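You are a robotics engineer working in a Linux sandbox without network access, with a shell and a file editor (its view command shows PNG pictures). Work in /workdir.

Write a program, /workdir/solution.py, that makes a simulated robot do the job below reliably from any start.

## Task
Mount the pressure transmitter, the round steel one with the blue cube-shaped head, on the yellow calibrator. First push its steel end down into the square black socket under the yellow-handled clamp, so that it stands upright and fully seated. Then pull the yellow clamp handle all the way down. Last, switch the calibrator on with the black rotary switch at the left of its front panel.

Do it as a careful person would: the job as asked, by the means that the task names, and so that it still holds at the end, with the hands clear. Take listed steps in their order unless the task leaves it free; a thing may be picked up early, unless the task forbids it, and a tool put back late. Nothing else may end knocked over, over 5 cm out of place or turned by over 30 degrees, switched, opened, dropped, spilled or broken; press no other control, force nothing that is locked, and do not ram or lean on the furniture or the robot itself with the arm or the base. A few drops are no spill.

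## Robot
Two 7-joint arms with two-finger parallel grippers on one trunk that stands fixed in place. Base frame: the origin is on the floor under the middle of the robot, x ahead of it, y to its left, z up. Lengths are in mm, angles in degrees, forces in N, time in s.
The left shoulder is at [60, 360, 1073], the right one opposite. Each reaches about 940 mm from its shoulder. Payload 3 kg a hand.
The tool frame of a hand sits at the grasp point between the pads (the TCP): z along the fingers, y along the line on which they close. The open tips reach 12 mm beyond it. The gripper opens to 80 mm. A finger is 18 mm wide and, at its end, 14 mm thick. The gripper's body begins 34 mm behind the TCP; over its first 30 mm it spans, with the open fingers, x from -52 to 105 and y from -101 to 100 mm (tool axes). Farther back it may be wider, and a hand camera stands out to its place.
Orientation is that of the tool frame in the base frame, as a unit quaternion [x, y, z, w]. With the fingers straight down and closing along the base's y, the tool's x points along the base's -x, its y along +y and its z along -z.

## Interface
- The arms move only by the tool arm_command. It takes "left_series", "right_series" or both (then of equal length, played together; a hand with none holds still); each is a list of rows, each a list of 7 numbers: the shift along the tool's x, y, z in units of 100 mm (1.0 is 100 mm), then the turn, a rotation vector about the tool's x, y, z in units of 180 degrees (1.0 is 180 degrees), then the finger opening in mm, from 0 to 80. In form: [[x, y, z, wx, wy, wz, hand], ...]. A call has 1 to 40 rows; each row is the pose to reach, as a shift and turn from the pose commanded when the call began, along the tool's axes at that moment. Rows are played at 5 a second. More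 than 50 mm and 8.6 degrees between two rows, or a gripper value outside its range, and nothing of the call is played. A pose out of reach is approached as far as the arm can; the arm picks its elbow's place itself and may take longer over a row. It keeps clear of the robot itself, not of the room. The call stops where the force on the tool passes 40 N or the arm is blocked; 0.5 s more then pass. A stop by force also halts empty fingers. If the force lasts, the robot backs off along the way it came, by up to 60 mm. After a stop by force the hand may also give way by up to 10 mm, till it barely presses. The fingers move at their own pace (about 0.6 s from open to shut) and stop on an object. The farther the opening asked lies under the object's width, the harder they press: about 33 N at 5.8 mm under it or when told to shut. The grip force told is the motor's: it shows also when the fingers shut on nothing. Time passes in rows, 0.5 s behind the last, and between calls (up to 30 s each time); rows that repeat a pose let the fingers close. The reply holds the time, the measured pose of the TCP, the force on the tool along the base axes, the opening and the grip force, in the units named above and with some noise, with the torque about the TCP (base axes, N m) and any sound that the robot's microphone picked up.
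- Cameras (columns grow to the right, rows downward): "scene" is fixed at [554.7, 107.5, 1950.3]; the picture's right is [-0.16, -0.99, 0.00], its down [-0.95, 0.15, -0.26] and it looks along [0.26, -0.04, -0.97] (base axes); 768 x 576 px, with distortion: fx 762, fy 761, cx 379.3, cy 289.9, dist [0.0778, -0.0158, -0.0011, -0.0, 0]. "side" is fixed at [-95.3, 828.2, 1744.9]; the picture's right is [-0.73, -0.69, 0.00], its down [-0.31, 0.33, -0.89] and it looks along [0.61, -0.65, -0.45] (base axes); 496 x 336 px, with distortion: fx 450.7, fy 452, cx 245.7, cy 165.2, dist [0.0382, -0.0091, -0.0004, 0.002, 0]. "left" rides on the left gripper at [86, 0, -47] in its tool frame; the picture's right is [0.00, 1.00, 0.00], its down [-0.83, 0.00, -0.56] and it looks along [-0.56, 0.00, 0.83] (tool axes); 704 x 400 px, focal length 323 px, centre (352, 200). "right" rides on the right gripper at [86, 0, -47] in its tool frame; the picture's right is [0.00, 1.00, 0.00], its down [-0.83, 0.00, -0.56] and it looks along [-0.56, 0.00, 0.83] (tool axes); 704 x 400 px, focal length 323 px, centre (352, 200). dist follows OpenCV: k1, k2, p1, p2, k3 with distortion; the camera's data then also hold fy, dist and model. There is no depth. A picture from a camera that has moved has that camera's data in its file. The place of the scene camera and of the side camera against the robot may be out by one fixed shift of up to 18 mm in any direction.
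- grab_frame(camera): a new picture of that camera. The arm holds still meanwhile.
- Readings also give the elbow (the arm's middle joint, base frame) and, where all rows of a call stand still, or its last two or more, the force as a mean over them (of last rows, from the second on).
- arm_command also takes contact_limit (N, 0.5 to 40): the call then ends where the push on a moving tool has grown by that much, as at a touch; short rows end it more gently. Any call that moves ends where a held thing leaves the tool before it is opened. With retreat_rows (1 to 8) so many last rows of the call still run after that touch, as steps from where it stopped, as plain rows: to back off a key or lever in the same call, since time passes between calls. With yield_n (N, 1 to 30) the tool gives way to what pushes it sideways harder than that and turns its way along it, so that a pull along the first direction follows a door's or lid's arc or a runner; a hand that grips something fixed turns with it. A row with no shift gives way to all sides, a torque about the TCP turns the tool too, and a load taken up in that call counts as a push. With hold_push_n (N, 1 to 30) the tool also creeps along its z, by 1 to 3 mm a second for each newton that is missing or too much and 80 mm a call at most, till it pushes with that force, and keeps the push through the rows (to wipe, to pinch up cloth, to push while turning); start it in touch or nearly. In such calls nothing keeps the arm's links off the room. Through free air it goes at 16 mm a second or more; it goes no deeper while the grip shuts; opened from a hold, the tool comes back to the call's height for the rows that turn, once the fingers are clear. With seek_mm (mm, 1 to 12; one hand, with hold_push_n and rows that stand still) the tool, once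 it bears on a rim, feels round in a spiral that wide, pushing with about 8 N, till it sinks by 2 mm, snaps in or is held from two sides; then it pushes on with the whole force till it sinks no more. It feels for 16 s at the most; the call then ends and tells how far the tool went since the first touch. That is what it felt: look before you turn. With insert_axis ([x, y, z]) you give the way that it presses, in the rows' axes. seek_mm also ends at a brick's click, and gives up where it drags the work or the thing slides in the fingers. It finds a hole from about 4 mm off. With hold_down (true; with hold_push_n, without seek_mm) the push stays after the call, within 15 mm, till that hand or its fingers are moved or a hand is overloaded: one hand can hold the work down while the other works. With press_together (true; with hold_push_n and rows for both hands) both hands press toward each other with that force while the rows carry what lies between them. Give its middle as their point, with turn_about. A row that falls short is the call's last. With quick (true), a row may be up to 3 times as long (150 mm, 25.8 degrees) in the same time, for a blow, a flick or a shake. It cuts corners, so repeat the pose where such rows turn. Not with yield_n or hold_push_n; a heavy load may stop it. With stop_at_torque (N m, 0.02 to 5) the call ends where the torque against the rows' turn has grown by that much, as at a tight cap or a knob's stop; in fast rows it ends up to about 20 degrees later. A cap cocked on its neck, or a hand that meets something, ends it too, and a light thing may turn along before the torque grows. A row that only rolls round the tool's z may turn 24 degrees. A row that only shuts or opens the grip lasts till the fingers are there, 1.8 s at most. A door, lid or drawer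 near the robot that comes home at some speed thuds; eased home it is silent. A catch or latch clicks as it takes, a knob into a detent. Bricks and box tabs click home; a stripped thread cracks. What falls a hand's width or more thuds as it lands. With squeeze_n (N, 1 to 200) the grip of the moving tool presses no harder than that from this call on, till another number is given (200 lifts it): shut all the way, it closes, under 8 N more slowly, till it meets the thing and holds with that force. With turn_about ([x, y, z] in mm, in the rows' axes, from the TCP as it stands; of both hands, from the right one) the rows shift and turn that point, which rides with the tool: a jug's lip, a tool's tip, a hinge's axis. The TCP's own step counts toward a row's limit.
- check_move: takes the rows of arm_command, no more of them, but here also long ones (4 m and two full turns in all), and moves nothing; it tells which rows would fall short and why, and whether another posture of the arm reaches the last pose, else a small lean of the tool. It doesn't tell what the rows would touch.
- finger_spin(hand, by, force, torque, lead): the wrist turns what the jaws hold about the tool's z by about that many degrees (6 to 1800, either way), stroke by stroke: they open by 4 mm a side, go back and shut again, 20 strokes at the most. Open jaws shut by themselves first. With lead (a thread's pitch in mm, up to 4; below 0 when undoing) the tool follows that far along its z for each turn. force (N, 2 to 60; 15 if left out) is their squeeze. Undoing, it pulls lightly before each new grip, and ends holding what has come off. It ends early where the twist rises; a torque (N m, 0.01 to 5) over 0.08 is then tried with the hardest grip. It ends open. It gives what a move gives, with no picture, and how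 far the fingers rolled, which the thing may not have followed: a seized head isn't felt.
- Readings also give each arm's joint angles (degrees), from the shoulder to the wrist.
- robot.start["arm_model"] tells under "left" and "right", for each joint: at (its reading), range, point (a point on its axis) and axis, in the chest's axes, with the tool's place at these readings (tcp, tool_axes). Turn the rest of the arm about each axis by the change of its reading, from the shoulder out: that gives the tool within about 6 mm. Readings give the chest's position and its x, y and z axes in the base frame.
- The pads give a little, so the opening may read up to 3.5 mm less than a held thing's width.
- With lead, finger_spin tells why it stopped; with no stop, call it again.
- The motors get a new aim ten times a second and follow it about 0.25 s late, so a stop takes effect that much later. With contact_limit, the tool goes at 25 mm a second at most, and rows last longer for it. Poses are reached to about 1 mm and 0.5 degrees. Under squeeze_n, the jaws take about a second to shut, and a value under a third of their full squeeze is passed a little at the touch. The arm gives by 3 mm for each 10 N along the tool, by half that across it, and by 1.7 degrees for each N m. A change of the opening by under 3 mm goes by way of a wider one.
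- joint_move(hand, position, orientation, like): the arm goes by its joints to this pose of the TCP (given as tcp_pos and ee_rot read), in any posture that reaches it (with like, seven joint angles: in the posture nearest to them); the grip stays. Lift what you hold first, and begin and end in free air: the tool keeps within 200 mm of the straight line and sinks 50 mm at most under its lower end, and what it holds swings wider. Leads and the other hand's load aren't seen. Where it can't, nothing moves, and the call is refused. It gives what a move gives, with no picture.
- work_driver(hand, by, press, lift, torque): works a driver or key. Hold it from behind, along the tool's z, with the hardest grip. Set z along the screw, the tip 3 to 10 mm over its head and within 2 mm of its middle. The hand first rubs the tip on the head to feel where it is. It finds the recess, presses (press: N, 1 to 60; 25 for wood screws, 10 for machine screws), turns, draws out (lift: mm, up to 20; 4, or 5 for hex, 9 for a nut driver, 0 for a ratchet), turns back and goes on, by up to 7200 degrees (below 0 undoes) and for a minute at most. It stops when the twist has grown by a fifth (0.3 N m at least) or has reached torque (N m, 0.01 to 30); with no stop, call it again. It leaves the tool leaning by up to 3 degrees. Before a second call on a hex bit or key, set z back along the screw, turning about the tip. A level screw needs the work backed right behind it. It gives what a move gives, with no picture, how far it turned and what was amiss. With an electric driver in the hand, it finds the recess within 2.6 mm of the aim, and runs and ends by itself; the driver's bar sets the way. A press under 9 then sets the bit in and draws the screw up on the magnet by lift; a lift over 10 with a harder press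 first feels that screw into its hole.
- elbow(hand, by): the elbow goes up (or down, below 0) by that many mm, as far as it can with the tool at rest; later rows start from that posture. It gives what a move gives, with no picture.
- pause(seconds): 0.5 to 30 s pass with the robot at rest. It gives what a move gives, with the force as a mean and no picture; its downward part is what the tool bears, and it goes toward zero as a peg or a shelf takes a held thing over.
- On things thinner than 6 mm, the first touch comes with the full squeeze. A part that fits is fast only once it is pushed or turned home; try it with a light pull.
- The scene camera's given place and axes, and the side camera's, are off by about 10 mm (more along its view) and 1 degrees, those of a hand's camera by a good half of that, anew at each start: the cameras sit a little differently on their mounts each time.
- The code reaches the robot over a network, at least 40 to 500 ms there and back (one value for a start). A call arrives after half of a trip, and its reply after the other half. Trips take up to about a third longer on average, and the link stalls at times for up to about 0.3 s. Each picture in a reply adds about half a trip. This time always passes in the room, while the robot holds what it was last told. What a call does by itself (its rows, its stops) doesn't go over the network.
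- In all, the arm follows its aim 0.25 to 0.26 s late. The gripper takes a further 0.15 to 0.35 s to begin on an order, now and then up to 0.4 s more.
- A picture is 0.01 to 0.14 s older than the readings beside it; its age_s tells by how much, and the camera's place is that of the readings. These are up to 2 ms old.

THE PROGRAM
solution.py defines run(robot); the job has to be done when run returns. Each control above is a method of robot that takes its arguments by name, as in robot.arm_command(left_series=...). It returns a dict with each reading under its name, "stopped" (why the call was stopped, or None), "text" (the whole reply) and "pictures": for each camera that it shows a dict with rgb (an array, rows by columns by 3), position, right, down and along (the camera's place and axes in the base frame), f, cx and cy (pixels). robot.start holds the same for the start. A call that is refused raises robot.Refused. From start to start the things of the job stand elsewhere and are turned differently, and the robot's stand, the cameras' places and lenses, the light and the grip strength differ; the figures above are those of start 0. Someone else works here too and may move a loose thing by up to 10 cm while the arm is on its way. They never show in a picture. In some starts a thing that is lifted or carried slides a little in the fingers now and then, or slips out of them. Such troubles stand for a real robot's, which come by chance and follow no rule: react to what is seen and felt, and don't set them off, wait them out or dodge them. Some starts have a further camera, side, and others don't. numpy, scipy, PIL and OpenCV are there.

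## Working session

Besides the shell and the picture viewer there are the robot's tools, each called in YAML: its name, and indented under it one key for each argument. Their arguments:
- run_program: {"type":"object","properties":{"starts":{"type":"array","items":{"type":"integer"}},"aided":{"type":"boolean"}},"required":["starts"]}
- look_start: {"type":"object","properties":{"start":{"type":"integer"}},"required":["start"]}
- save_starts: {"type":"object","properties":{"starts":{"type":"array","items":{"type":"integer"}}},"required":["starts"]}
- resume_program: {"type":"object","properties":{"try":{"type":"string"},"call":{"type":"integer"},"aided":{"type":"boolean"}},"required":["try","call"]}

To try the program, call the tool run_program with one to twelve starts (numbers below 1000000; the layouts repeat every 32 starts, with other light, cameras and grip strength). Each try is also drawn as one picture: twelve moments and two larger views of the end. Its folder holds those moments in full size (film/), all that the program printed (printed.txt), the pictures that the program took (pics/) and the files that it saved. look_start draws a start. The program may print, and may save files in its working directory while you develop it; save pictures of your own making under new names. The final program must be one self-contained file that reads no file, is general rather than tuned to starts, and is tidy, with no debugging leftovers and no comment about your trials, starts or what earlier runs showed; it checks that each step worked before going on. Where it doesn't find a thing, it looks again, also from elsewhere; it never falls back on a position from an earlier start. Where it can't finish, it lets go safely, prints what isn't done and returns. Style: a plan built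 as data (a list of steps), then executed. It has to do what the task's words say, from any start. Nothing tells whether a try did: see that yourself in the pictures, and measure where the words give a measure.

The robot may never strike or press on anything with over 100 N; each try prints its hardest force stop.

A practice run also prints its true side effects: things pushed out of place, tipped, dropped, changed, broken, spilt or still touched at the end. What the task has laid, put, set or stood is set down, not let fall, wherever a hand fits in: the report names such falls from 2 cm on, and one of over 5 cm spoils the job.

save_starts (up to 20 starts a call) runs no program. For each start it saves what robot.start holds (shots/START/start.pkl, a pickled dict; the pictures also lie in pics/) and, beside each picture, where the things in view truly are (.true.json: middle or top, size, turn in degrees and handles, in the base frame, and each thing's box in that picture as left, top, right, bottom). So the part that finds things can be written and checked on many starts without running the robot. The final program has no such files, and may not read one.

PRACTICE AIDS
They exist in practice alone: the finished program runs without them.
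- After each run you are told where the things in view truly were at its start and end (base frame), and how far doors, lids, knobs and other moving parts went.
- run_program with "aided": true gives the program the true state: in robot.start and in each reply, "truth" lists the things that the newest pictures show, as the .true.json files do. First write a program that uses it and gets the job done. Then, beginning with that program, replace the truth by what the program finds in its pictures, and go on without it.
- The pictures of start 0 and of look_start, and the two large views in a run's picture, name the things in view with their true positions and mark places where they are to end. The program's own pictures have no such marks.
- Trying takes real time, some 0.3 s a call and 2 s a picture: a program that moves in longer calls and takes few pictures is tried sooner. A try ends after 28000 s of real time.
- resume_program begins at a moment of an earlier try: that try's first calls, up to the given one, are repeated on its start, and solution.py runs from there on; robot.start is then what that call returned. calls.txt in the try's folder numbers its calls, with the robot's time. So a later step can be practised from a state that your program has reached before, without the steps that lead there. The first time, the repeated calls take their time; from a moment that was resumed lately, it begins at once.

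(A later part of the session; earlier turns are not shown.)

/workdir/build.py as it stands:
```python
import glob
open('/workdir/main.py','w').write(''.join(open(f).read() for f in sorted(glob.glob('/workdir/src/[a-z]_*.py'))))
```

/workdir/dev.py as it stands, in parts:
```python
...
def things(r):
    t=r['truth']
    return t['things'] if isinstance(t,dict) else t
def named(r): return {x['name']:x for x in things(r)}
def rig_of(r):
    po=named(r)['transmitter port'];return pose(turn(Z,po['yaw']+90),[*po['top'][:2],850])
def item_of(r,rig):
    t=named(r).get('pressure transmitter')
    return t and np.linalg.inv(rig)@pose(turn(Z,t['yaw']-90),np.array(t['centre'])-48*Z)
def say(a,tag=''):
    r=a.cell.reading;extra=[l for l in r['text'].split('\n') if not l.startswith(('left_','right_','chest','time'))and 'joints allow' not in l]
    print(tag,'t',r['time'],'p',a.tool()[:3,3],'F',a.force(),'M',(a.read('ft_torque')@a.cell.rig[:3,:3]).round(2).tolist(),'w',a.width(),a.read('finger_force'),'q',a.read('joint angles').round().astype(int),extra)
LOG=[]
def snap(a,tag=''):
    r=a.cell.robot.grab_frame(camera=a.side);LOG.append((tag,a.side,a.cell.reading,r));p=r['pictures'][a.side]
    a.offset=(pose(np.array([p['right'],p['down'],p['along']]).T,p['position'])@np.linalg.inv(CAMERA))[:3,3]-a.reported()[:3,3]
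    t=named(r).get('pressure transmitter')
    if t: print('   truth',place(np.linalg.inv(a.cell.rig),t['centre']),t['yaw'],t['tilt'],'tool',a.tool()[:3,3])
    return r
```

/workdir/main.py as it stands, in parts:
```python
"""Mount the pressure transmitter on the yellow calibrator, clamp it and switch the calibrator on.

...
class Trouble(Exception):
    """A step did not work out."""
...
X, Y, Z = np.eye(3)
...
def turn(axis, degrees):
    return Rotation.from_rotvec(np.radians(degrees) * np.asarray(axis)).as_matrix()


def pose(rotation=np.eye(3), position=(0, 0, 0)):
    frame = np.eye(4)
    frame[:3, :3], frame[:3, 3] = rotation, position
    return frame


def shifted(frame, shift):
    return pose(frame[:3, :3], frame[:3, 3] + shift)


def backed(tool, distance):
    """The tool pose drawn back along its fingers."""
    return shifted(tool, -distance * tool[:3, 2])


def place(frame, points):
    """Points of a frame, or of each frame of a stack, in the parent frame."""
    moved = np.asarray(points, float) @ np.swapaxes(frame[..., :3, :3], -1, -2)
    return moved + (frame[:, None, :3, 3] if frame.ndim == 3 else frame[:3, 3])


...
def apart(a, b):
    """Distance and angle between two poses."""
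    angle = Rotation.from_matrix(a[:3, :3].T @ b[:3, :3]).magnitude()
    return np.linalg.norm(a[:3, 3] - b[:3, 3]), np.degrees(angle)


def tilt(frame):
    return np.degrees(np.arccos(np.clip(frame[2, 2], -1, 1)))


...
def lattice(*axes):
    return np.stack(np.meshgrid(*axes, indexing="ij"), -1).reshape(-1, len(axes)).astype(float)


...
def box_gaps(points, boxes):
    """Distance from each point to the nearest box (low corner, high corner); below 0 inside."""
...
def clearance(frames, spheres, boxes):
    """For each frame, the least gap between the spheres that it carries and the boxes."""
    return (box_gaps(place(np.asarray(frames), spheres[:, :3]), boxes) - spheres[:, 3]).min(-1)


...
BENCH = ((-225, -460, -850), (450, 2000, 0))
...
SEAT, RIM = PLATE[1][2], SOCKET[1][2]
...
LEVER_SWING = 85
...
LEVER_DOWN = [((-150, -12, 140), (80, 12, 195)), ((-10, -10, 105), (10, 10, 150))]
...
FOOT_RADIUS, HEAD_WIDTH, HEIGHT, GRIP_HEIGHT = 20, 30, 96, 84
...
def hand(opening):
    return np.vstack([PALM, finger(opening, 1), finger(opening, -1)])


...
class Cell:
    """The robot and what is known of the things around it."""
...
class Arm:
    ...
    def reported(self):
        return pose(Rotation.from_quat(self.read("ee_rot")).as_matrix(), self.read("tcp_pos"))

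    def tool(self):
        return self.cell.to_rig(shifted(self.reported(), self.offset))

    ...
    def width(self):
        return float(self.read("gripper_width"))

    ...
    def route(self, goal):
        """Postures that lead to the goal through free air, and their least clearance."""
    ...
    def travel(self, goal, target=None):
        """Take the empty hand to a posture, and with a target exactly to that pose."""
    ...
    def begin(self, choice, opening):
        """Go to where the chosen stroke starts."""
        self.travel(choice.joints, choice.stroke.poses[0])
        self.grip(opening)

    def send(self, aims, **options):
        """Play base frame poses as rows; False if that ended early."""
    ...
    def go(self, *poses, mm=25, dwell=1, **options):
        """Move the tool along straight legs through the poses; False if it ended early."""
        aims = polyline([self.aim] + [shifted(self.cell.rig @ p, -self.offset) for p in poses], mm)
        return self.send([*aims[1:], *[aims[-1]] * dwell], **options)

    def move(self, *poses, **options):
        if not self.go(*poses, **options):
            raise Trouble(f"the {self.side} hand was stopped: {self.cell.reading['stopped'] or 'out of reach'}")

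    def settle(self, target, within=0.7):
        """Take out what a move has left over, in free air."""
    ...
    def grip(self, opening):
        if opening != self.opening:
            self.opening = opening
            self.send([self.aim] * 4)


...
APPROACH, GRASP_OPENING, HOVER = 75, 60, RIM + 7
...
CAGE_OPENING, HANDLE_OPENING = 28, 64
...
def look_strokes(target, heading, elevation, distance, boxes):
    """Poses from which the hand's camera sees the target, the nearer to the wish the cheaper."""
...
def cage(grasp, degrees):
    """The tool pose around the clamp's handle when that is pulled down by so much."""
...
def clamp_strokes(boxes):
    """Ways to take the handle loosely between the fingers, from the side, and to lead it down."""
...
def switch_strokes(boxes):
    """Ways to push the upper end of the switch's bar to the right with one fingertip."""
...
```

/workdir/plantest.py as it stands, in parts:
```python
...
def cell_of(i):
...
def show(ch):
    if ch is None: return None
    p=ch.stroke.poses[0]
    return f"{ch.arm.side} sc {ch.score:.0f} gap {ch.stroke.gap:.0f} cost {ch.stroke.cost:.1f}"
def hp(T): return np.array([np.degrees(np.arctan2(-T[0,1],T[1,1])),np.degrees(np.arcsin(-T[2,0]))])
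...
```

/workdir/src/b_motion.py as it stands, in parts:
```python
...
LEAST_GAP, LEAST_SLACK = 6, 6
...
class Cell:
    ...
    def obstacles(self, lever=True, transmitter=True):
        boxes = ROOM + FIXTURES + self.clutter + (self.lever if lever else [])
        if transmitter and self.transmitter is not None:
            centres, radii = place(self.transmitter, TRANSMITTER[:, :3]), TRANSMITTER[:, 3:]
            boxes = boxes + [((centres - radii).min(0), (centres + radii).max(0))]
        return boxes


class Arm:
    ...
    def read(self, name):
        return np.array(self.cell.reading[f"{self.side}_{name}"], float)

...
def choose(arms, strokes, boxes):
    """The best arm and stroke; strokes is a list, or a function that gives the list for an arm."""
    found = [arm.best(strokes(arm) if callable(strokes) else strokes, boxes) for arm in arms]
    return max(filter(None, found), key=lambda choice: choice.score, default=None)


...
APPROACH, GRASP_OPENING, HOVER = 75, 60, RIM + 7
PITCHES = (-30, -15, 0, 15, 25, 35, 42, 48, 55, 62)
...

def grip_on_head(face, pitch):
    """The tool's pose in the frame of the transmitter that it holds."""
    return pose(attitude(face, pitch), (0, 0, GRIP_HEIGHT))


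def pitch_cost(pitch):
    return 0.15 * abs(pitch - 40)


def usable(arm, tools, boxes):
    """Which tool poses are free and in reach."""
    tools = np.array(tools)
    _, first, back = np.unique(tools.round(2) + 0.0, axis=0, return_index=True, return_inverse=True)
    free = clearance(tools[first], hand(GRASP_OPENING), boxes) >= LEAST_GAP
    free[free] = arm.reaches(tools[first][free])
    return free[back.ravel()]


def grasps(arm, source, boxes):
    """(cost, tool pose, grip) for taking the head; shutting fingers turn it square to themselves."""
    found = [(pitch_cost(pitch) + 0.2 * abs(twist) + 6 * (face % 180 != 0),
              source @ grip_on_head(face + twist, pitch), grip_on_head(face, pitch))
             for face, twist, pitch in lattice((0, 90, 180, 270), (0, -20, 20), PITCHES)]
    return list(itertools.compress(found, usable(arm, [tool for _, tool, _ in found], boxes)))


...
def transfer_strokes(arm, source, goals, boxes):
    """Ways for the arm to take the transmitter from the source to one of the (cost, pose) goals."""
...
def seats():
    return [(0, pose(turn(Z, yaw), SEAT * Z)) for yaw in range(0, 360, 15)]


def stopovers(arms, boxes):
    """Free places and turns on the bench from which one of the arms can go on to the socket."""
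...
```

View /workdir/work/a.png

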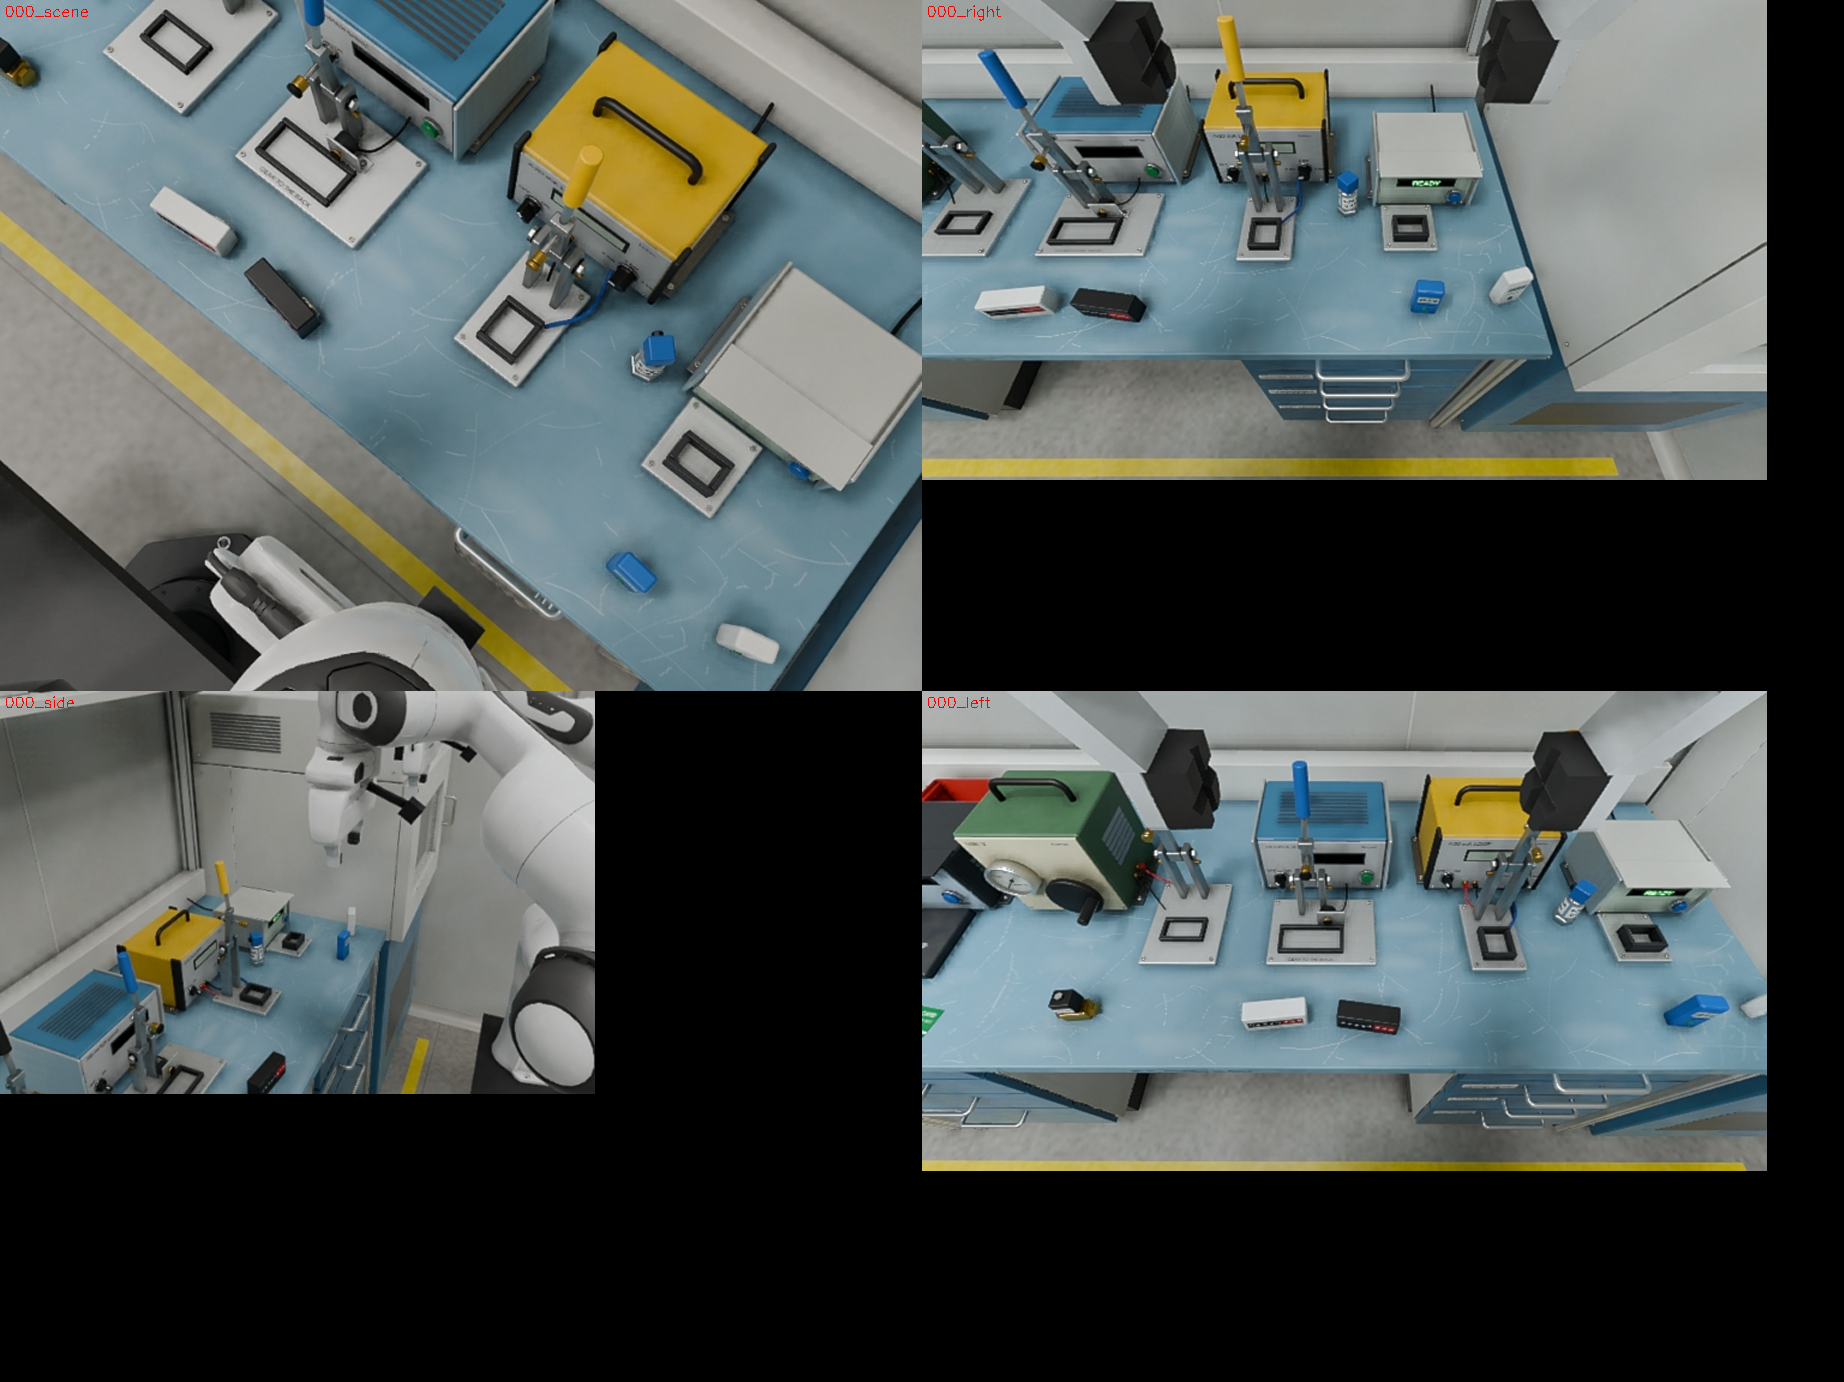

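```bash
cd /workdir; python3 - <<'EOF'
p='src/b_motion.py';s=open(p).read()
s=s.replace('''def grip_on_head(face, pitch):''','''def grip_on_head(face, pitch, higher=0):''').replace("(0, 0, GRIP_HEIGHT))","(0, 0, GRIP_HEIGHT + higher))")
s=s.replace('''    free = clearance(tools[first], hand(GRASP_OPENING), boxes) >= LEAST_GAP
''','''    free = np.ones(len(first), bool)
    for distance in np.linspace(0, APPROACH, 4):
        free[free] = clearance(tools[first][free] @ pose(position=-distance * Z), hand(GRASP_OPENING), boxes) >= LEAST_GAP
''').replace("Which tool poses are free and in reach.","Which tool poses are in reach and free to be approached.")
s=s.replace('''    found = [(pitch_cost(pitch) + 0.2 * abs(twist) + 6 * (face % 180 != 0),
              source @ grip_on_head(face + twist, pitch), grip_on_head(face, pitch))
             for face, twist, pitch in lattice((0, 90, 180, 270), (0, -20, 20), PITCHES)]
    return list(itertools.compress(found, usable(arm, [tool for _, tool, _ in found], boxes)))
''','''    found = [(pitch_cost(pitch) + 0.2 * abs(twist) + 6 * (face % 180 != 0) + 0.6 * higher,
              source @ grip_on_head(face + twist, pitch, higher), grip_on_head(face, pitch, higher))
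             for face, twist, pitch, higher in lattice((0, 90, 180, 270), (0, -15, 15, -30, 30), PITCHES, (0, 6))]
    good = itertools.compress(found, usable(arm, [tool for _, tool, _ in found], boxes))
    return sorted(good, key=lambda grasp: grasp[0])[:40]
''')
open(p,'w').write(s)
EOF
cat > work/t4.py <<'EOF'
import sys;sys.path.insert(0,'/workdir')
from plantest import *
rng=np.random.default_rng(int(sys.argv[1]));n=0
for i in [13]*(sys.argv[1]=='0')+list(range(32)):
    c=cell_of(i);B=c.obstacles(transmitter=False)
    while n or sys.argv[1]!='0':
        d=rng.uniform(-100,100,2)
        p=c.transmitter[:3,3]+[*d,0]
        if np.linalg.norm(d)<100 and p[0]>-205 and box_gaps(p[None]+[0,0,6],[b for b in B if b is not BENCH])[0]>22: c.transmitter=pose(turn(Z,rng.uniform(0,360)),p);break
    n+=1;t0=time.time()
    ch=choose(c.arms,lambda a:transfer_strokes(a,c.transmitter,seats(),B),B);tag=''
    if ch is None:
        g=stopovers(c.arms,B);ch=choose(c.arms,lambda a:transfer_strokes(a,c.transmitter,g,B),B);tag=f'STAGE {len(g)}'
    d=ch and ch.stroke.detail
    if tag or ch.score<27: print(i,c.transmitter[:2,3],tag,show(ch),ch and (hp(d.grip),hp(ch.stroke.poses[0]),hp(d.goal@d.grip),d.goal[:3,3],len(d.carry),round(d.carry[0][2,3])),'%.1fs'%(time.time()-t0),flush=True)
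EOF
export OMP_NUM_THREADS=1; python3 build.py; (python3 work/t4.py 0 > work/o0.txt 2>&1 & sleep 2; python3 work/t4.py 1 >work/o1.txt 2>&1; wait); cat work/o0.txt work/o1.txt | sed 's/array//g'
```

```text
13 [  73. -154.] STAGE 110 right sc 16 gap 6 cost 13.0 (([-0., -0.]), ([72., -0.]), ([-0., -0.]), ([-155.,  150.,    0.]), 5, 126) 5.4s
7 [  74. -124.] STAGE 106 None None 1.4s
13 [  65. -102.]  right sc 25 gap 10 cost 3.3 (([180.,  62.]), ([-1., 62.]), ([-0., 62.]), ([ 0.,  0., 12.]), 4, 126) 2.1s
16 [ -64. -170.] STAGE 72 None None 2.8s
28 [-95.  63.]  left sc 25 gap 13 cost 1.2 (([-0., 42.]), ([-27.,  42.]), ([-15.,  42.]), ([ 0.,  0., 12.]), 2, 126) 2.5s
6 [ -96. -130.] STAGE 72 right sc 30 gap 18 cost 9.0 (([90., 55.]), ([-46.,  55.]), ([-0., 55.]), ([-155.,    0.,    0.]), 2, 126) 5.9s
13 [101. -93.] STAGE 110 None None 1.5s
16 [ -55. -127.] STAGE 72 None None 3.2s
```

```bash
cd /workdir; cat > solution.py <<'EOF'
import sys; sys.path.insert(0,'/workdir')
from dev import *
def run(robot):
    c=Cell(robot);c.rig=rig_of(robot.start);c.transmitter=item_of(robot.start,c.rig)
    l,a=c.arms
    l.travel(np.array([-15,-35,0,105,0,105,0.]))
    B=c.obstacles(transmitter=False)
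    ch=choose([a],lambda a:transfer_strokes(a,c.transmitter,seats(),B),B);d=ch.stroke.detail
    a.begin(ch,60);snap(a,'pre');G=backed(ch.stroke.poses[0],-APPROACH)
    a.move(G);say(a);a.settle(G,1);a.grip(0);say(a);snap(a,'grip')
    a.move(*d.carry);say(a);I=d.goal@d.grip;down=(-Z@I[:3,:3]).tolist()
    for off,meth in((0,'sw'),(1.5,'sw'),(-1.5,'sw'),(2.5,'seek'),(-2,'seek'),(0,'sw')):
        O=shifted(I,[0,off,HOVER-SEAT]);a.move(O);snap(a,'hover')
        for k in range(3):
            say(a,'   settle');print('      err',a.tool()[:3,3]-O[:3,3],apart(a.tool(),O)[1])
            a.aim=a.reported();a.move(O,mm=5,dwell=2)
        snap(a,'hover2')
        ok=a.go(shifted(O,-16*Z),mm=3,contact_limit=4);say(a,f'OFF {off} down')
        if not ok and meth=='sw':
            T=a.tool()
            for v in (.8,1.6,2.4,1.2,0,-.8,-1.6,-2.4,-3.2):
                t=shifted(a.tool(),[0,T[1,3]+v-a.tool()[1,3],0]);a.aim=a.reported()
                a.go(t,mm=.4,hold_push_n=3,insert_axis=down);say(a,f'  v {v}')
                if a.tool()[2,3]<T[2,3]-2.5: break
        if not ok and meth=='seek':
            a.send([a.aim]*2,hold_push_n=10,insert_axis=down,seek_mm=4);say(a,'seek')
        a.aim=a.reported()
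        a.go(shifted(a.tool(),(I[2,3]-6-a.tool()[2,3])*Z),mm=3,contact_limit=10);say(a,'seat');snap(a,'seated')
        a.aim=a.reported();a.move(shifted(a.tool(),26*Z),mm=8)
    pickle.dump(LOG,open('log.pkl','wb'))
EOF
```

```text
(no output)
```

run_program:
  starts: [29]
  aided: true

```text
start 29: the program ran to its end; ended at 129 s after 93 calls; force stops 0; side effects: transmitter is still touched; picture: runs/011_start29/film.png
truly, at the start (base frame, mm): pressure transmitter middle [680.0, -238.0, 898.0], turned 39.0 degrees; transmitter port top [750.0, -120.0, 862.0], turned -90.0 degrees; transmitter clamp middle [820.0, -120.0, 1100.0], turned to 85.0 degrees (shut 0.0, open 85.0); loop calibrator power switch middle [879.0, -45.0, 895.0], turned to -0.0 degrees (shut 0.0, open 70.0); transmitter clamp head middle [786.0, -120.0, 1070.0], slid to -0.0 (shut 0.0, open 9.0)
truly, at the end (base frame, mm): pressure transmitter middle [750.0, -119.0, 936.0], turned 90.0 degrees; transmitter port top [750.0, -120.0, 862.0], turned -90.0 degrees; transmitter clamp middle [820.0, -120.0, 1100.0], turned to 85.0 degrees (shut 0.0, open 85.0); loop calibrator power switch middle [879.0, -45.0, 895.0], turned to -0.0 degrees (shut 0.0, open 70.0); transmitter clamp head middle [786.0, -120.0, 1070.0], slid to -0.0 (shut 0.0, open 9.0); loop pressure dial middle [877.0, -188.0, 900.0], turned to -0.0 degrees (shut 0.0, open 180.0); data logger middle [610.0, -280.0, 890.0], turned -95.0 degrees; register run button middle [884.0, 115.0, 900.0], slid to -0.0 (shut 0.0, open 4.0); meter register middle [607.0, 120.0, 873.0], turned -98.0 degrees; gas card drawer middle [765.0, -300.0, 708.0], slid to 0.0 (shut 0.0, open 420.0); register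 drive spindle middle [792.0, 190.0, 884.0], slid to 0.0 (shut -1.0, open 17.0); data logger middle [630.0, -420.0, 890.0], turned -75.0 degrees; register clamp head middle [793.0, 220.0, 1020.0], slid to -0.0 (shut 0.0, open 9.0); register clamp middle [830.0, 220.0, 1050.0], turned to 85.0 degrees (shut 0.0, open 85.0); logger read button middle [824.0, -480.0, 890.0], slid to -0.0 (shut 0.0, open 4.0); meter register middle [612.0, 270.0, 873.0], turned -84.0 degrees
truly, parts that move: transmitter clamp turns from 0 (shut) to 85 (open) degrees: 85 at the start, 85 to 85 on the way, 85 at the end; loop calibrator power switch turns from 0 (shut) to 70 (open) degrees: -0 at the start, -0 to -0 on the way, -0 at the end; transmitter clamp head slides from 0 (shut) to 9 (open) mm: -0 at the start, -0 to -0 on the way, -0 at the end; loop pressure dial turns from 0 (shut) to 180 (open) degrees: -0 at the start, -0 to -0 on the way, -0 at the end; logger read button slides from 0 (shut) to 4 (open) mm: -0 at the start, -0 to -0 on the way, -0 at the end; gas card drawer slides from 0 (shut) to 420 (open) mm: 0 at the start, 0 to 0 on the way, 0 at the end; register run button slides from 0 (shut) to 4 (open) mm: -0 at the start, -0 to -0 on the way, -0 at the end; register drive spindle slides from -1 (shut) to 17 (open) mm: 0 at the start, 0 to 0 on the way, 0 at the end
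14  12  -7  21] []
      err [-0.1  0.2 -5.4] 0.15096015491216683
   settle t 105.6 p [  0.2  -2.1 120.6] F [-0.3  0.1 -2.7] M [0.0, 0.04, 0.0] w 29.9 29.8 q [ 58  37 -40 114  12  -6  21] []
      err [ 0.2 -0.1 -0.4] 0.15096015491216683
   settle t 106.8 p [  0.2  -2.1 120.5] F [ 0.4  0.  -2.5] M [0.02, 0.01, 0.0] w 29.9 30.2 q [ 58  37 -40 114  12  -6  21] []
      err [ 0.2 -0.1 -0.5] 0.15096015491216683
   truth [-1. -1. 85.] 90.0 0 tool [ -0.6  -2.2 120.9]
OFF -2 down t 109.8 p [ -0.3  -1.9 115.8] F [-0.7 -0.1  0. ] M [-0.02, -0.02, 0.02] w 29.9 30.1 q [ 59  38 -41 113  13  -6  21] ["stopped in row 4 (right hand): the force on the tool changed by as much as was asked; the commanded pose now lies on the row's line, as far along as the tool got"]
seek t 115.0 p [-2.4 -1.1 96.1] F [-0.1  0.2 -0.1] M [0.08, -0.02, 0.03] w 29.9 30.1 q [ 58  40 -40 114  13  -9  22] ['the right tool went since the first touch: [-2.2, 0.7, -19.9]', 'stopped in row 2 (right hand): it sank and bears again, or is held from two sides; the commanded pose is now the measured one']
seat t 116.7 p [-2.8 -1.4 96. ] F [-0.5 -0.4  0.4] M [0.01, 0.06, 0.0] w 29.9 30.0 q [ 58  40 -39 114  13  -9  22] ["stopped in row 4 (right hand): the force on the tool changed by as much as was asked; the commanded pose now lies on the row's line, as far along as the tool got"]
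   truth [-3. -1. 60.] 90.0 0 tool [-2.6 -1.4 96.1]
   truth [ 1.  1. 85.] 90.0 1 tool [  1.3   0.1 120.9]
   settle t 119.5 p [  1.3   0.1 120.9] F [ 0.6 -0.3 -2.3] M [0.04, 0.0, 0.02] w 29.9 30.6 q [ 59  37 -40 113  12  -6  21] []
      err [ 1.3  0.1 -0.1] 0.20304425527747116
   settle t 120.9 p [ -0.2   0.2 120.3] F [-0.8 -0.6 -2.9] M [0.0, -0.01, -0.01] w 29.9 30.4 q [ 59  37 -40 113  12  -6  21] []
      err [-0.2  0.2 -0.7] 0.20304425527747116
   settle t 122.1 p [ -0.2   0.2 121.8] F [-0.7 -1.2 -2.4] M [-0.02, -0.02, 0.0] w 29.9 30.5 q [ 59  37 -41 114  13  -7  21] []
      err [-0.2  0.2  0.8] 0.5181689061659166
   truth [ 0.  0. 85.] 90.0 1 tool [ -0.1  -0.5 120.9]
OFF 0 down t 125.5 p [ -0.1  -0.3 104.5] F [-0.2 -0.4 -1.9] M [0.01, -0.04, 0.03] w 29.9 29.6 q [ 58  39 -39 113  13  -7  21] []
seat t 127.5 p [-0.2 -0.3 96. ] F [-0.2 -0.5 -1.9] M [0.0, 0.01, -0.05] w 29.9 30.1 q [ 57  40 -38 113  13  -9  21] ["stopped in row 6 (right hand): the force on the tool changed by as much as was asked; the commanded pose now lies on the row's line, as far along as the tool got"]
   truth [ 0.  1. 60.] 90.0 0 tool [-0.4 -0.3 96. ]
```

```bash
cd /workdir; cat runs/011_start29/printed.txt | sed 's/ q \[[^]]*\]//' | cut -c1-330
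```

```text
   truth [ -70. -118.   48.] 39.0 0 tool [-104.3  -75.7  133.7]
 t 21.5 p [ -69.2 -118.4   84. ] F [ 0.4  0.8 -0.6] M [-0.03, -0.01, 0.03] w 60.0 0.1 []
 t 24.1 p [ -69.5 -118.3   84. ] F [ 0.7 -0.9  0.4] M [0.01, 0.02, 0.01] w 29.9 30.1 []
   truth [ -70. -118.   48.] 39.0 0 tool [ -69.7 -118.4   83.7]
 t 26.9 p [ -0.5  -0.5 120.3] F [ 0.1  0.3 -2.5] M [-0.04, 0.0, 0.0] w 29.9 30.0 []
   truth [-1.  0. 85.] 90.0 0 tool [ -0.6  -0.7 120.3]
   settle t 27.9 p [ -0.6  -0.7 120.3] F [ 0.9  0.9 -1.7] M [-0.03, 0.0, 0.0] w 29.9 30.0 []
      err [-0.6 -0.7 -0.7] 0.2617588226653011
   settle t 29.4 p [  0.3   0.1 121.4] F [ 0.8  0.2 -2. ] M [-0.04, 0.01, 0.01] w 29.9 30.6 []
      err [0.3 0.1 0.4] 0.4800634973298797
   settle t 30.6 p [  0.1   0.  121.2] F [ 0.1  0.2 -1.8] M [0.0, 0.0, 0.0] w 29.9 29.9 []
      err [0.1 0.  0.2] 0.5378996027580523
   truth [ 0.  1. 85.] 90.0 0 tool [  0.2   0.1 121.1]
OFF 0 down t 33.6 p [ -0.1   0.3 116.1] F [ 0.1 -0.8 -1.1] M [-0.02, -0.02, 0.02] w 29.9 30.0 ["stopped in row 4 (right hand): the force on the tool changed by as much as was asked; the commanded pose now lies on the row's line, as far along as the tool got"]
  v 0.8 t 34.8 p [  0.1   1.3 116. ] F [-0.2 -0.1  2.1] M [-0.02, -0.01, -0.03] w 29.9 30.2 []
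  v 1.6 t 36.1 p [  0.1   1.3 116. ] F [ 0.2 -0.1  0.7] M [0.03, -0.06, 0.05] w 29.9 30.2 []
  v 2.4 t 37.7 p [  0.    3.6 115.9] F [-0.1 -0.5  1. ] M [0.0, 0.0, 0.02] w 29.9 29.9 []
  v 1.2 t 39.7 p [  0.    1.9 116. ] F [-0.4  1.4  2.5] M [0.15, 0.02, 0.02] w 29.9 30.3 []
  v 0 t 41.5 p [ -0.1   0.  115.9] F [0.1 2.3 2.9] M [0.19, 0.07, -0.01] w 29.9 30.0 []
  v -0.8 t 42.7 p [  0.   -0.8 114.6] F [ 1.4  0.4 -1.8] M [0.03, 0.03, 0.0] w 29.9 29.7 []
  v -1.6 t 44.0 p [  0.6  -1.5 111.4] F [-0.2  0.  -1.8] M [0.03, 0.03, -0.02] w 29.9 30.5 []
seat t 46.5 p [-0.2 -1.3 95.8] F [-0.5  0.3 -0.4] M [0.0, 0.01, -0.01] w 29.9 30.0 ["stopped in row 9 (right hand): the force on the tool changed by as much as was asked; the commanded pose now lies on the row's line, as far along as the tool got"]
   truth [ 0.  0. 60.] 90.0 0 tool [ 0.1 -1.3 96.1]
   truth [ 0.  2. 84.] 90.0 0 tool [ -0.1   0.7 120. ]
   settle t 49.3 p [ -0.1   0.7 120. ] F [ 0.1 -1.  -2.2] M [-0.02, 0.01, -0.04] w 29.9 29.9 []
      err [-0.1 -0.8 -1. ] 0.3848790487857431
   settle t 50.7 p [  1.1   2.4 121.8] F [ 0.  -0.8 -1.2] M [-0.04, -0.02, -0.04] w 29.9 29.3 []
      err [1.1 0.9 0.8] 0.525742345048695
   settle t 51.9 p [ -0.2   1.8 120.7] F [-0.3  0.6 -1.8] M [-0.03, 0.01, -0.01] w 29.9 30.3 []
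      err [-0.2  0.3 -0.3] 0.0530131573583872
   truth [-1.  3. 85.] 90.0 0 tool [ -0.8   1.7 120.7]
OFF 1.5 down t 54.7 p [ -0.7   1.6 115.9] F [-0.1  0.3 -0.5] M [0.03, -0.07, -0.03] w 29.9 30.0 ["stopped in row 4 (right hand): the force on the tool changed by as much as was asked; the commanded pose now lies on the row's line, as far along as the tool got"]
  v 0.8 t 55.9 p [ -1.2   2.3 116. ] F [-1.  -1.   1.1] M [0.01, -0.02, -0.01] w 29.9 30.0 []
  v 1.6 t 57.4 p [ -0.7   2.8 116. ] F [-0.6 -1.7  0.6] M [0.01, 0.01, 0.0] w 29.9 29.9 []
  v 2.4 t 59.0 p [ -1.   4. 116.] F [ 0.6 -1.   0.6] M [0.05, -0.08, -0.02] w 29.9 30.2 []
  v 1.2 t 60.6 p [ -1.3   3.  116.1] F [ 0.2 -0.4  0.8] M [0.09, -0.07, 0.01] w 29.9 30.4 []
  v 0 t 62.2 p [ -1.4   1.8 116. ] F [ 0.8  0.4 -0.3] M [0.06, -0.04, -0.01] w 29.9 29.1 []
  v -0.8 t 63.7 p [ -0.8   1.  115.8] F [ 0.2  0.9 -0.1] M [0.06, 0.06, 0.0] w 29.9 29.9 []
  v -1.6 t 65.1 p [ -0.8   0.1 115.9] F [-0.4  1.6 -0.3] M [0.12, 0.01, -0.02] w 29.9 29.9 []
  v -2.4 t 66.5 p [ -0.4  -1.2 114.6] F [-0.2 -0.4 -2.9] M [-0.01, 0.01, -0.01] w 29.9 29.3 []
  v -3.2 t 67.8 p [ -0.9  -1.4 111.2] F [ 0.   0.3 -2.4] M [0.01, -0.02, -0.01] w 29.9 29.9 []
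seat t 70.3 p [-0.6 -1.7 95.8] F [-0.2  0.3  0.4] M [-0.06, -0.02, -0.03] w 29.9 30.1 ["stopped in row 9 (right hand): the force on the tool changed by as much as was asked; the commanded pose now lies on the row's line, as far along as the tool got"]
   truth [ 0. -1. 60.] 90.0 0 tool [-0.5 -1.7 96.1]
   truth [ 0. -1. 85.] 90.0 0 tool [ -0.1  -1.9 120.9]
   settle t 73.1 p [ -0.1  -1.9 120.9] F [-0.7  0.  -2.7] M [0.01, 0.0, -0.01] w 29.9 30.0 []
      err [-0.1 -0.4 -0.1] 0.32969681055764977
   settle t 74.5 p [  0.3  -1.1 121.2] F [-0.5  0.2 -3.2] M [-0.03, 0.01, 0.03] w 29.9 29.7 []
      err [0.3 0.4 0.2] 0.3754220160096075
   settle t 75.7 p [  0.1  -1.9 121.2] F [-0.1 -0.5 -1.8] M [0.03, 0.01, 0.03] w 29.9 30.6 []
      err [ 0.1 -0.4  0.2] 0.4590483828383222
   truth [ 0.  0. 84.] 90.0 0 tool [ -0.6  -1.4 120. ]
OFF -1.5 down t 79.3 p [ -0.2  -1.6 104.3] F [-0.4 -0.2 -2.3] M [0.02, 0.0, 0.0] w 29.9 29.7 []
seat t 81.2 p [ 0.  -1.4 95.9] F [-0.1  0.2  0.1] M [-0.01, -0.04, 0.0] w 29.9 29.6 ["stopped in row 6 (right hand): the force on the tool changed by as much as was asked; the commanded pose now lies on the row's line, as far along as the tool got"]
   truth [ 0.  0. 60.] 90.0 0 tool [-0.2 -1.4 96.1]
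   truth [ 0.  3. 85.] 90.0 0 tool [  0.3   2.2 120.8]
   settle t 84.1 p [  0.3   2.2 120.8] F [-0.8 -0.7 -2.4] M [-0.02, 0.02, -0.03] w 29.9 29.8 []
      err [ 0.3 -0.3 -0.2] 0.15767446964967077
   settle t 85.5 p [ -0.1   3.1 121. ] F [ 0.6  0.1 -2.7] M [0.07, 0.02, 0.03] w 29.9 29.9 []
      err [-0.1  0.6 -0. ] 0.15767446964967077
   settle t 86.7 p [ -0.4   2.  121.1] F [-0.3  0.1 -1.5] M [0.03, 0.01, 0.01] w 29.9 29.7 []
      err [-0.4 -0.5  0.1] 0.4590483828383222
   truth [ 1.  4. 85.] 90.0 0 tool [  0.7   2.9 120.9]
OFF 2.5 down t 89.6 p [  1.    2.7 115.8] F [-0.4  0.1  0.4] M [0.04, -0.04, 0.01] w 29.9 30.2 ["stopped in row 4 (right hand): the force on the tool changed by as much as was asked; the commanded pose now lies on the row's line, as far along as the tool got"]
seek t 100.0 p [ 1.9 -1.3 95.6] F [0.2 0.3 0. ] M [0.03, 0.01, 0.0] w 29.9 30.1 ['the right tool went since the first touch: [0.9, -3.9, -19.9]', 'stopped in row 2 (right hand): it sank and bears again, or is held from two sides; the commanded pose is now the measured one']
seat t 101.2 p [ 1.8 -1.5 95.6] F [-2.3 -0.6  8.1] M [0.02, 0.07, 0.0] w 29.9 29.7 []
   truth [ 2. -1. 60.] 90.0 0 tool [ 1.7 -1.4 95.9]
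   truth [ 0. -1. 80.] 90.0 1 tool [ -0.1  -1.8 115.6]
   settle t 104.0 p [ -0.1  -1.8 115.6] F [-0.7  1.1 -2.6] M [0.05, -0.01, 0.02] w 29.9 29.8 []
      err [-0.1  0.2 -5.4] 0.15096015491216683
   settle t 105.6 p [  0.2  -2.1 120.6] F [-0.3  0.1 -2.7] M [0.0, 0.04, 0.0] w 29.9 29.8 []
      err [ 0.2 -0.1 -0.4] 0.15096015491216683
   settle t 106.8 p [  0.2  -2.1 120.5] F [ 0.4  0.  -2.5] M [0.02, 0.01, 0.0] w 29.9 30.2 []
      err [ 0.2 -0.1 -0.5] 0.15096015491216683
   truth [-1. -1. 85.] 90.0 0 tool [ -0.6  -2.2 120.9]
OFF -2 down t 109.8 p [ -0.3  -1.9 115.8] F [-0.7 -0.1  0. ] M [-0.02, -0.02, 0.02] w 29.9 30.1 ["stopped in row 4 (right hand): the force on the tool changed by as much as was asked; the commanded pose now lies on the row's line, as far along as the tool got"]
seek t 115.0 p [-2.4 -1.1 96.1] F [-0.1  0.2 -0.1] M [0.08, -0.02, 0.03] w 29.9 30.1 ['the right tool went since the first touch: [-2.2, 0.7, -19.9]', 'stopped in row 2 (right hand): it sank and bears again, or is held from two sides; the commanded pose is now the measured one']
seat t 116.7 p [-2.8 -1.4 96. ] F [-0.5 -0.4  0.4] M [0.01, 0.06, 0.0] w 29.9 30.0 ["stopped in row 4 (right hand): the force on the tool changed by as much as was asked; the commanded pose now lies on the row's line, as far along as the tool got"]
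   truth [-3. -1. 60.] 90.0 0 tool [-2.6 -1.4 96.1]
   truth [ 1.  1. 85.] 90.0 1 tool [  1.3   0.1 120.9]
   settle t 119.5 p [  1.3   0.1 120.9] F [ 0.6 -0.3 -2.3] M [0.04, 0.0, 0.02] w 29.9 30.6 []
      err [ 1.3  0.1 -0.1] 0.20304425527747116
   settle t 120.9 p [ -0.2   0.2 120.3] F [-0.8 -0.6 -2.9] M [0.0, -0.01, -0.01] w 29.9 30.4 []
      err [-0.2  0.2 -0.7] 0.20304425527747116
   settle t 122.1 p [ -0.2   0.2 121.8] F [-0.7 -1.2 -2.4] M [-0.02, -0.02, 0.0] w 29.9 30.5 []
      err [-0.2  0.2  0.8] 0.5181689061659166
   truth [ 0.  0. 85.] 90.0 1 tool [ -0.1  -0.5 120.9]
OFF 0 down t 125.5 p [ -0.1  -0.3 104.5] F [-0.2 -0.4 -1.9] M [0.01, -0.04, 0.03] w 29.9 29.6 []
seat t 127.5 p [-0.2 -0.3 96. ] F [-0.2 -0.5 -1.9] M [0.0, 0.01, -0.05] w 29.9 30.1 ["stopped in row 6 (right hand): the force on the tool changed by as much as was asked; the commanded pose now lies on the row's line, as far along as the tool got"]
   truth [ 0.  1. 60.] 90.0 0 tool [-0.4 -0.3 96. ]
```

```bash
cd /workdir; cat > src/d_job.py <<'EOF'


# ---------------------------------------------------------------- the job

REST_POSTURES = [np.array([swing, -35, 0, 105, 0, 105, 0], float) for swing in (-15, 0, -35, 15)]
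SURVEY_TARGET = np.array([-20.0, 20, 40])


class Job:
    def __init__(self, robot):
        self.cell = Cell(robot)
        self.eyes = Eyes(self.cell)
        self.arm = None         # the arm at work
        self.holding = None     # the grip on the transmitter while it is in the hand

    # -- looking

    def rest(self, arm):
        """Put an arm out of the way."""
        for posture in REST_POSTURES:
            if arm.route(posture)[1] > 20:
                return arm.travel(posture)

    def look_at(self, target, swing=0, elevation=55, distance=400):
        """Take a picture of the target with the working hand, from about its shoulder's side."""
        way = target - place(np.linalg.inv(self.cell.rig), self.arm.chain.shoulder)
        heading = np.clip(np.degrees(np.arctan2(way[1], way[0])), -40, 20) + swing
        boxes = self.cell.obstacles()
        choice = self.arm.best(look_strokes(target, heading, elevation, distance, boxes), boxes)
        if choice is None:
            raise Trouble(f"the {self.arm.side} hand finds no place to look from")
        self.arm.begin(choice, 80)
        return self.eyes.look(self.arm)

    def employ(self, arm):
        """Put this arm to work and the other at rest, and measure the scene with its camera."""
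        self.arm = arm
        self.rest(next(other for other in self.cell.arms if other is not arm))
        self.eyes.survey([self.look_at(SURVEY_TARGET, swing) for swing in (25, -25)])

    def pick_arm(self, strokes, **which):
        """Choose a stroke; the arm at work is kept unless the other one does clearly better."""
        def best(arm):
            boxes = self.cell.obstacles(**which)
            return arm.best(strokes(arm, boxes), boxes)

        choice = best(self.arm)
        if choice is None or choice.score < 24:
            other = next(arm for arm in self.cell.arms if arm is not self.arm)
            self.rest(self.arm)
            rival = best(other)
            if rival and (choice is None or rival.score > choice.score + 5):
                self.employ(other)
                return best(other)
        return choice

    def find_calibrator(self):
        self.eyes.find_rig()
        self.employ(min(self.cell.arms, key=lambda arm: np.linalg.norm(arm.chain.shoulder - self.cell.rig[:3, 3])))

    # -- the transmitter

    def is_seated(self):
        frame = self.cell.transmitter
        return frame is not None and tilt(frame) < 4 and np.all(np.abs(frame[:3, 3] - SEAT * Z) < (7, 3.5, 3))

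    def mount(self):
        for _ in range(8):
            if self.is_seated():
                return
            source = self.cell.transmitter
            choice = self.pick_arm(lambda arm, boxes: transfer_strokes(arm, source, seats(), boxes), transmitter=False)
            if choice is None:
                goals = stopovers(self.cell.arms, self.cell.obstacles(transmitter=False))
                choice = self.pick_arm(lambda arm, boxes: transfer_strokes(arm, source, goals, boxes), transmitter=False)
            if choice is None:
                raise Trouble("no hand can take the transmitter where it is")
            if self.pick_up(choice, source):
                self.put_down(choice.stroke.detail)
        raise Trouble("the transmitter did not get into the socket")

    def pick_up(self, choice, source):
        """Grasp the transmitter; False if it is no longer where the stroke expects it."""
        arm = self.arm
        arm.begin(choice, GRASP_OPENING)
        seen = self.cell.transmitter = self.eyes.track(self.eyes.look(arm), source)
        distance, angle = apart(seen, source)
        if distance > 6 or angle > 10:
            return False
        grasp = shifted(backed(choice.stroke.poses[0], -APPROACH), seen[:3, 3] - source[:3, 3])
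        arm.move(backed(grasp, 30))
        arm.move(grasp, mm=5, contact_limit=6)
        arm.settle(grasp, 1.5)
        arm.grip(0)
        if not HEAD_WIDTH - 4 < arm.width() < HEAD_WIDTH + 18:
            raise Trouble("the fingers did not get hold of the transmitter's head")
        self.holding = np.linalg.inv(self.eyes.track(self.eyes.look(arm), arm.tool() @ np.linalg.inv(choice.stroke.detail.grip))) @ arm.tool()
        return True

    def put_down(self, transfer):
        arm = self.arm
        arm.move(*transfer.carry, mm=20)
        view = self.eyes.look(arm)
        self.holding = np.linalg.inv(self.eyes.track(view, arm.tool() @ np.linalg.inv(self.holding))) @ arm.tool()
        end = transfer.goal @ self.holding
        if transfer.goal[2, 3] == SEAT:
            self.insert(end)
        arm.go(shifted(arm.tool(), (end[2, 3] - 6 - arm.tool()[2, 3]) * Z), mm=4, contact_limit=10)
        arm.grip(GRASP_OPENING)
        self.holding = None
        arm.move(backed(arm.tool(), APPROACH))
        self.cell.transmitter = self.eyes.track(self.eyes.look(arm), transfer.goal)

    def insert(self, seated):
        arm = self.arm
        over = shifted(seated, (HOVER - SEAT) * Z)
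        arm.move(over)
        arm.settle(over)
        if not arm.go(shifted(seated, 8 * Z), mm=3, contact_limit=4):
            arm.send([arm.aim] * 2, hold_push_n=10, seek_mm=5, insert_axis=(-arm.tool()[2, :3]).tolist())

    # -- the clamp

    def pull_clamp(self):
        choice = self.pick_arm(lambda arm, boxes: clamp_strokes(boxes), lever=False)
        if choice is None:
            raise Trouble("no hand reaches the clamp's handle")
        arm, grasp = self.arm, choice.stroke.detail
        arm.begin(choice, HANDLE_OPENING)
        self.eyes.look(arm)
        arm.move(cage(grasp, 0), mm=15)
        arm.grip(CAGE_OPENING)
        arm.sounds = ""
        arm.move(*[cage(grasp, angle) for angle in range(3, LEVER_SWING - 8, 3)], dwell=0)
        arm.go(*[cage(grasp, angle) for angle in range(LEVER_SWING - 8, LEVER_SWING + 9)], contact_limit=14)
        self.cell.lever = LEVER_DOWN
        arm.grip(HANDLE_OPENING)
        arm.move(backed(cage(grasp, LEVER_SWING), 90))
        self.eyes.look(arm)

    # -- the switch

    def switch_on(self):
        choice = self.pick_arm(lambda arm, boxes: switch_strokes(boxes))
        if choice is None:
            raise Trouble("no hand reaches the switch")
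        arm = self.arm
        (far, near), push = choice.stroke.detail
        arm.begin(choice, 80)
        self.eyes.look(arm)
        arm.move(near, mm=15)
        self.eyes.look(arm)
        arm.settle(near)
        arm.move(push[0], mm=5, contact_limit=6)
        arm.settle(push[0])
        arm.sounds = ""
        arm.go(*push[1:], mm=1.5, contact_limit=13)
        arm.move(shifted(push[1], 3 * Z), mm=4)
        arm.move(near, far, mm=12)
        self.eyes.look(arm)

    def withdraw(self):
        self.rest(self.arm)


Step = namedtuple("Step", "name action")

PLAN = [
    Step("find the calibrator", Job.find_calibrator),
    Step("seat the transmitter in the socket", Job.mount),
    Step("pull the clamp handle down", Job.pull_clamp),
    Step("switch the calibrator on", Job.switch_on),
    Step("take the hands away", Job.withdraw),
]


def run(robot):
    job = Job(robot)
    for step in PLAN:
        step.action(job)
EOF
cat > solution.py <<'EOF'
import sys,traceback; sys.path.insert(0,'/workdir')
from dev import *
import main
class Eyes:
    def __init__(s,cell): s.c=cell;s.seen={}
    def find_rig(s): s.c.rig=rig_of(s.c.robot.start);s.note(s.c.robot.start);s.c.transmitter=item_of(s.c.robot.start,s.c.rig)
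    def note(s,r):
        Fi=np.linalg.inv(s.c.rig)
        for t in things(r):
            if t['name'] in('data logger','meter register'):
                c=place(Fi,t['centre']);h=np.abs(Fi[:3,:3]@turn(Z,t['yaw']))@np.array(t['size'])/2;s.seen[tuple(t['centre'])]=(c-h,c+h)
        s.c.clutter=list(s.seen.values())
    def look(s,a):
        r=snap(a,sys._getframe(1).f_code.co_name);s.note(r);return r
    def survey(s,views):
        t=item_of(views[-1],s.c.rig)
        if t is not None: s.c.transmitter=t
    def track(s,v,guess):
        t=named(v).get('pressure transmitter')
        if not t or t['tilt']>8: raise Trouble('lost')
        return item_of(v,s.c.rig)
main.Eyes=Eyes
note=Arm.note
def note2(a,reply):
    ok=note(a,reply);f=sys._getframe(1);n=[]
    while f and len(n)<4: n.append(f.f_code.co_name);f=f.f_back
    if 'travel' not in n or not ok: say(a,a.side[0]+' '+'<'.join(x for x in n if x not in('send','go','move')))
    return ok
Arm.note=note2
def run(robot):
    job=Job(robot)
    try:
        for step in PLAN: print('==',step.name);step.action(job)
    except Trouble as e:
        print('TROUBLE',e)
        a=job.arm;snap(a,'trouble');job.cell.transmitter=None
        a.grip(80);a.go(backed(a.tool(),60));a.go(shifted(a.tool(),100*Z))
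        for sw in(25,-25): job.look_at(SURVEY_TARGET,sw)
    finally: pickle.dump(LOG,open('log.pkl','wb'));print('END'+' '*1500)
EOF
cat > brief.py <<'EOF'
import sys,glob,re
for n in sys.argv[1:]:
  for d in sorted(glob.glob(f'/workdir/runs/{n}_start*')):
    print('#####',d.split('/')[-1])
    for l in open(d+'/printed.txt'):
        l=l.rstrip()
        if any(k in l for k in('TROUBLE','Trace','Error','heard','out of reach','left the','held thing','slip','not done','Not done')) or ('stopped' in l and 'as much as was asked' not in l): print('  ',re.sub(r' M \[[^]]*\]','',l)[:260])
EOF
```

```text
(no output)
```

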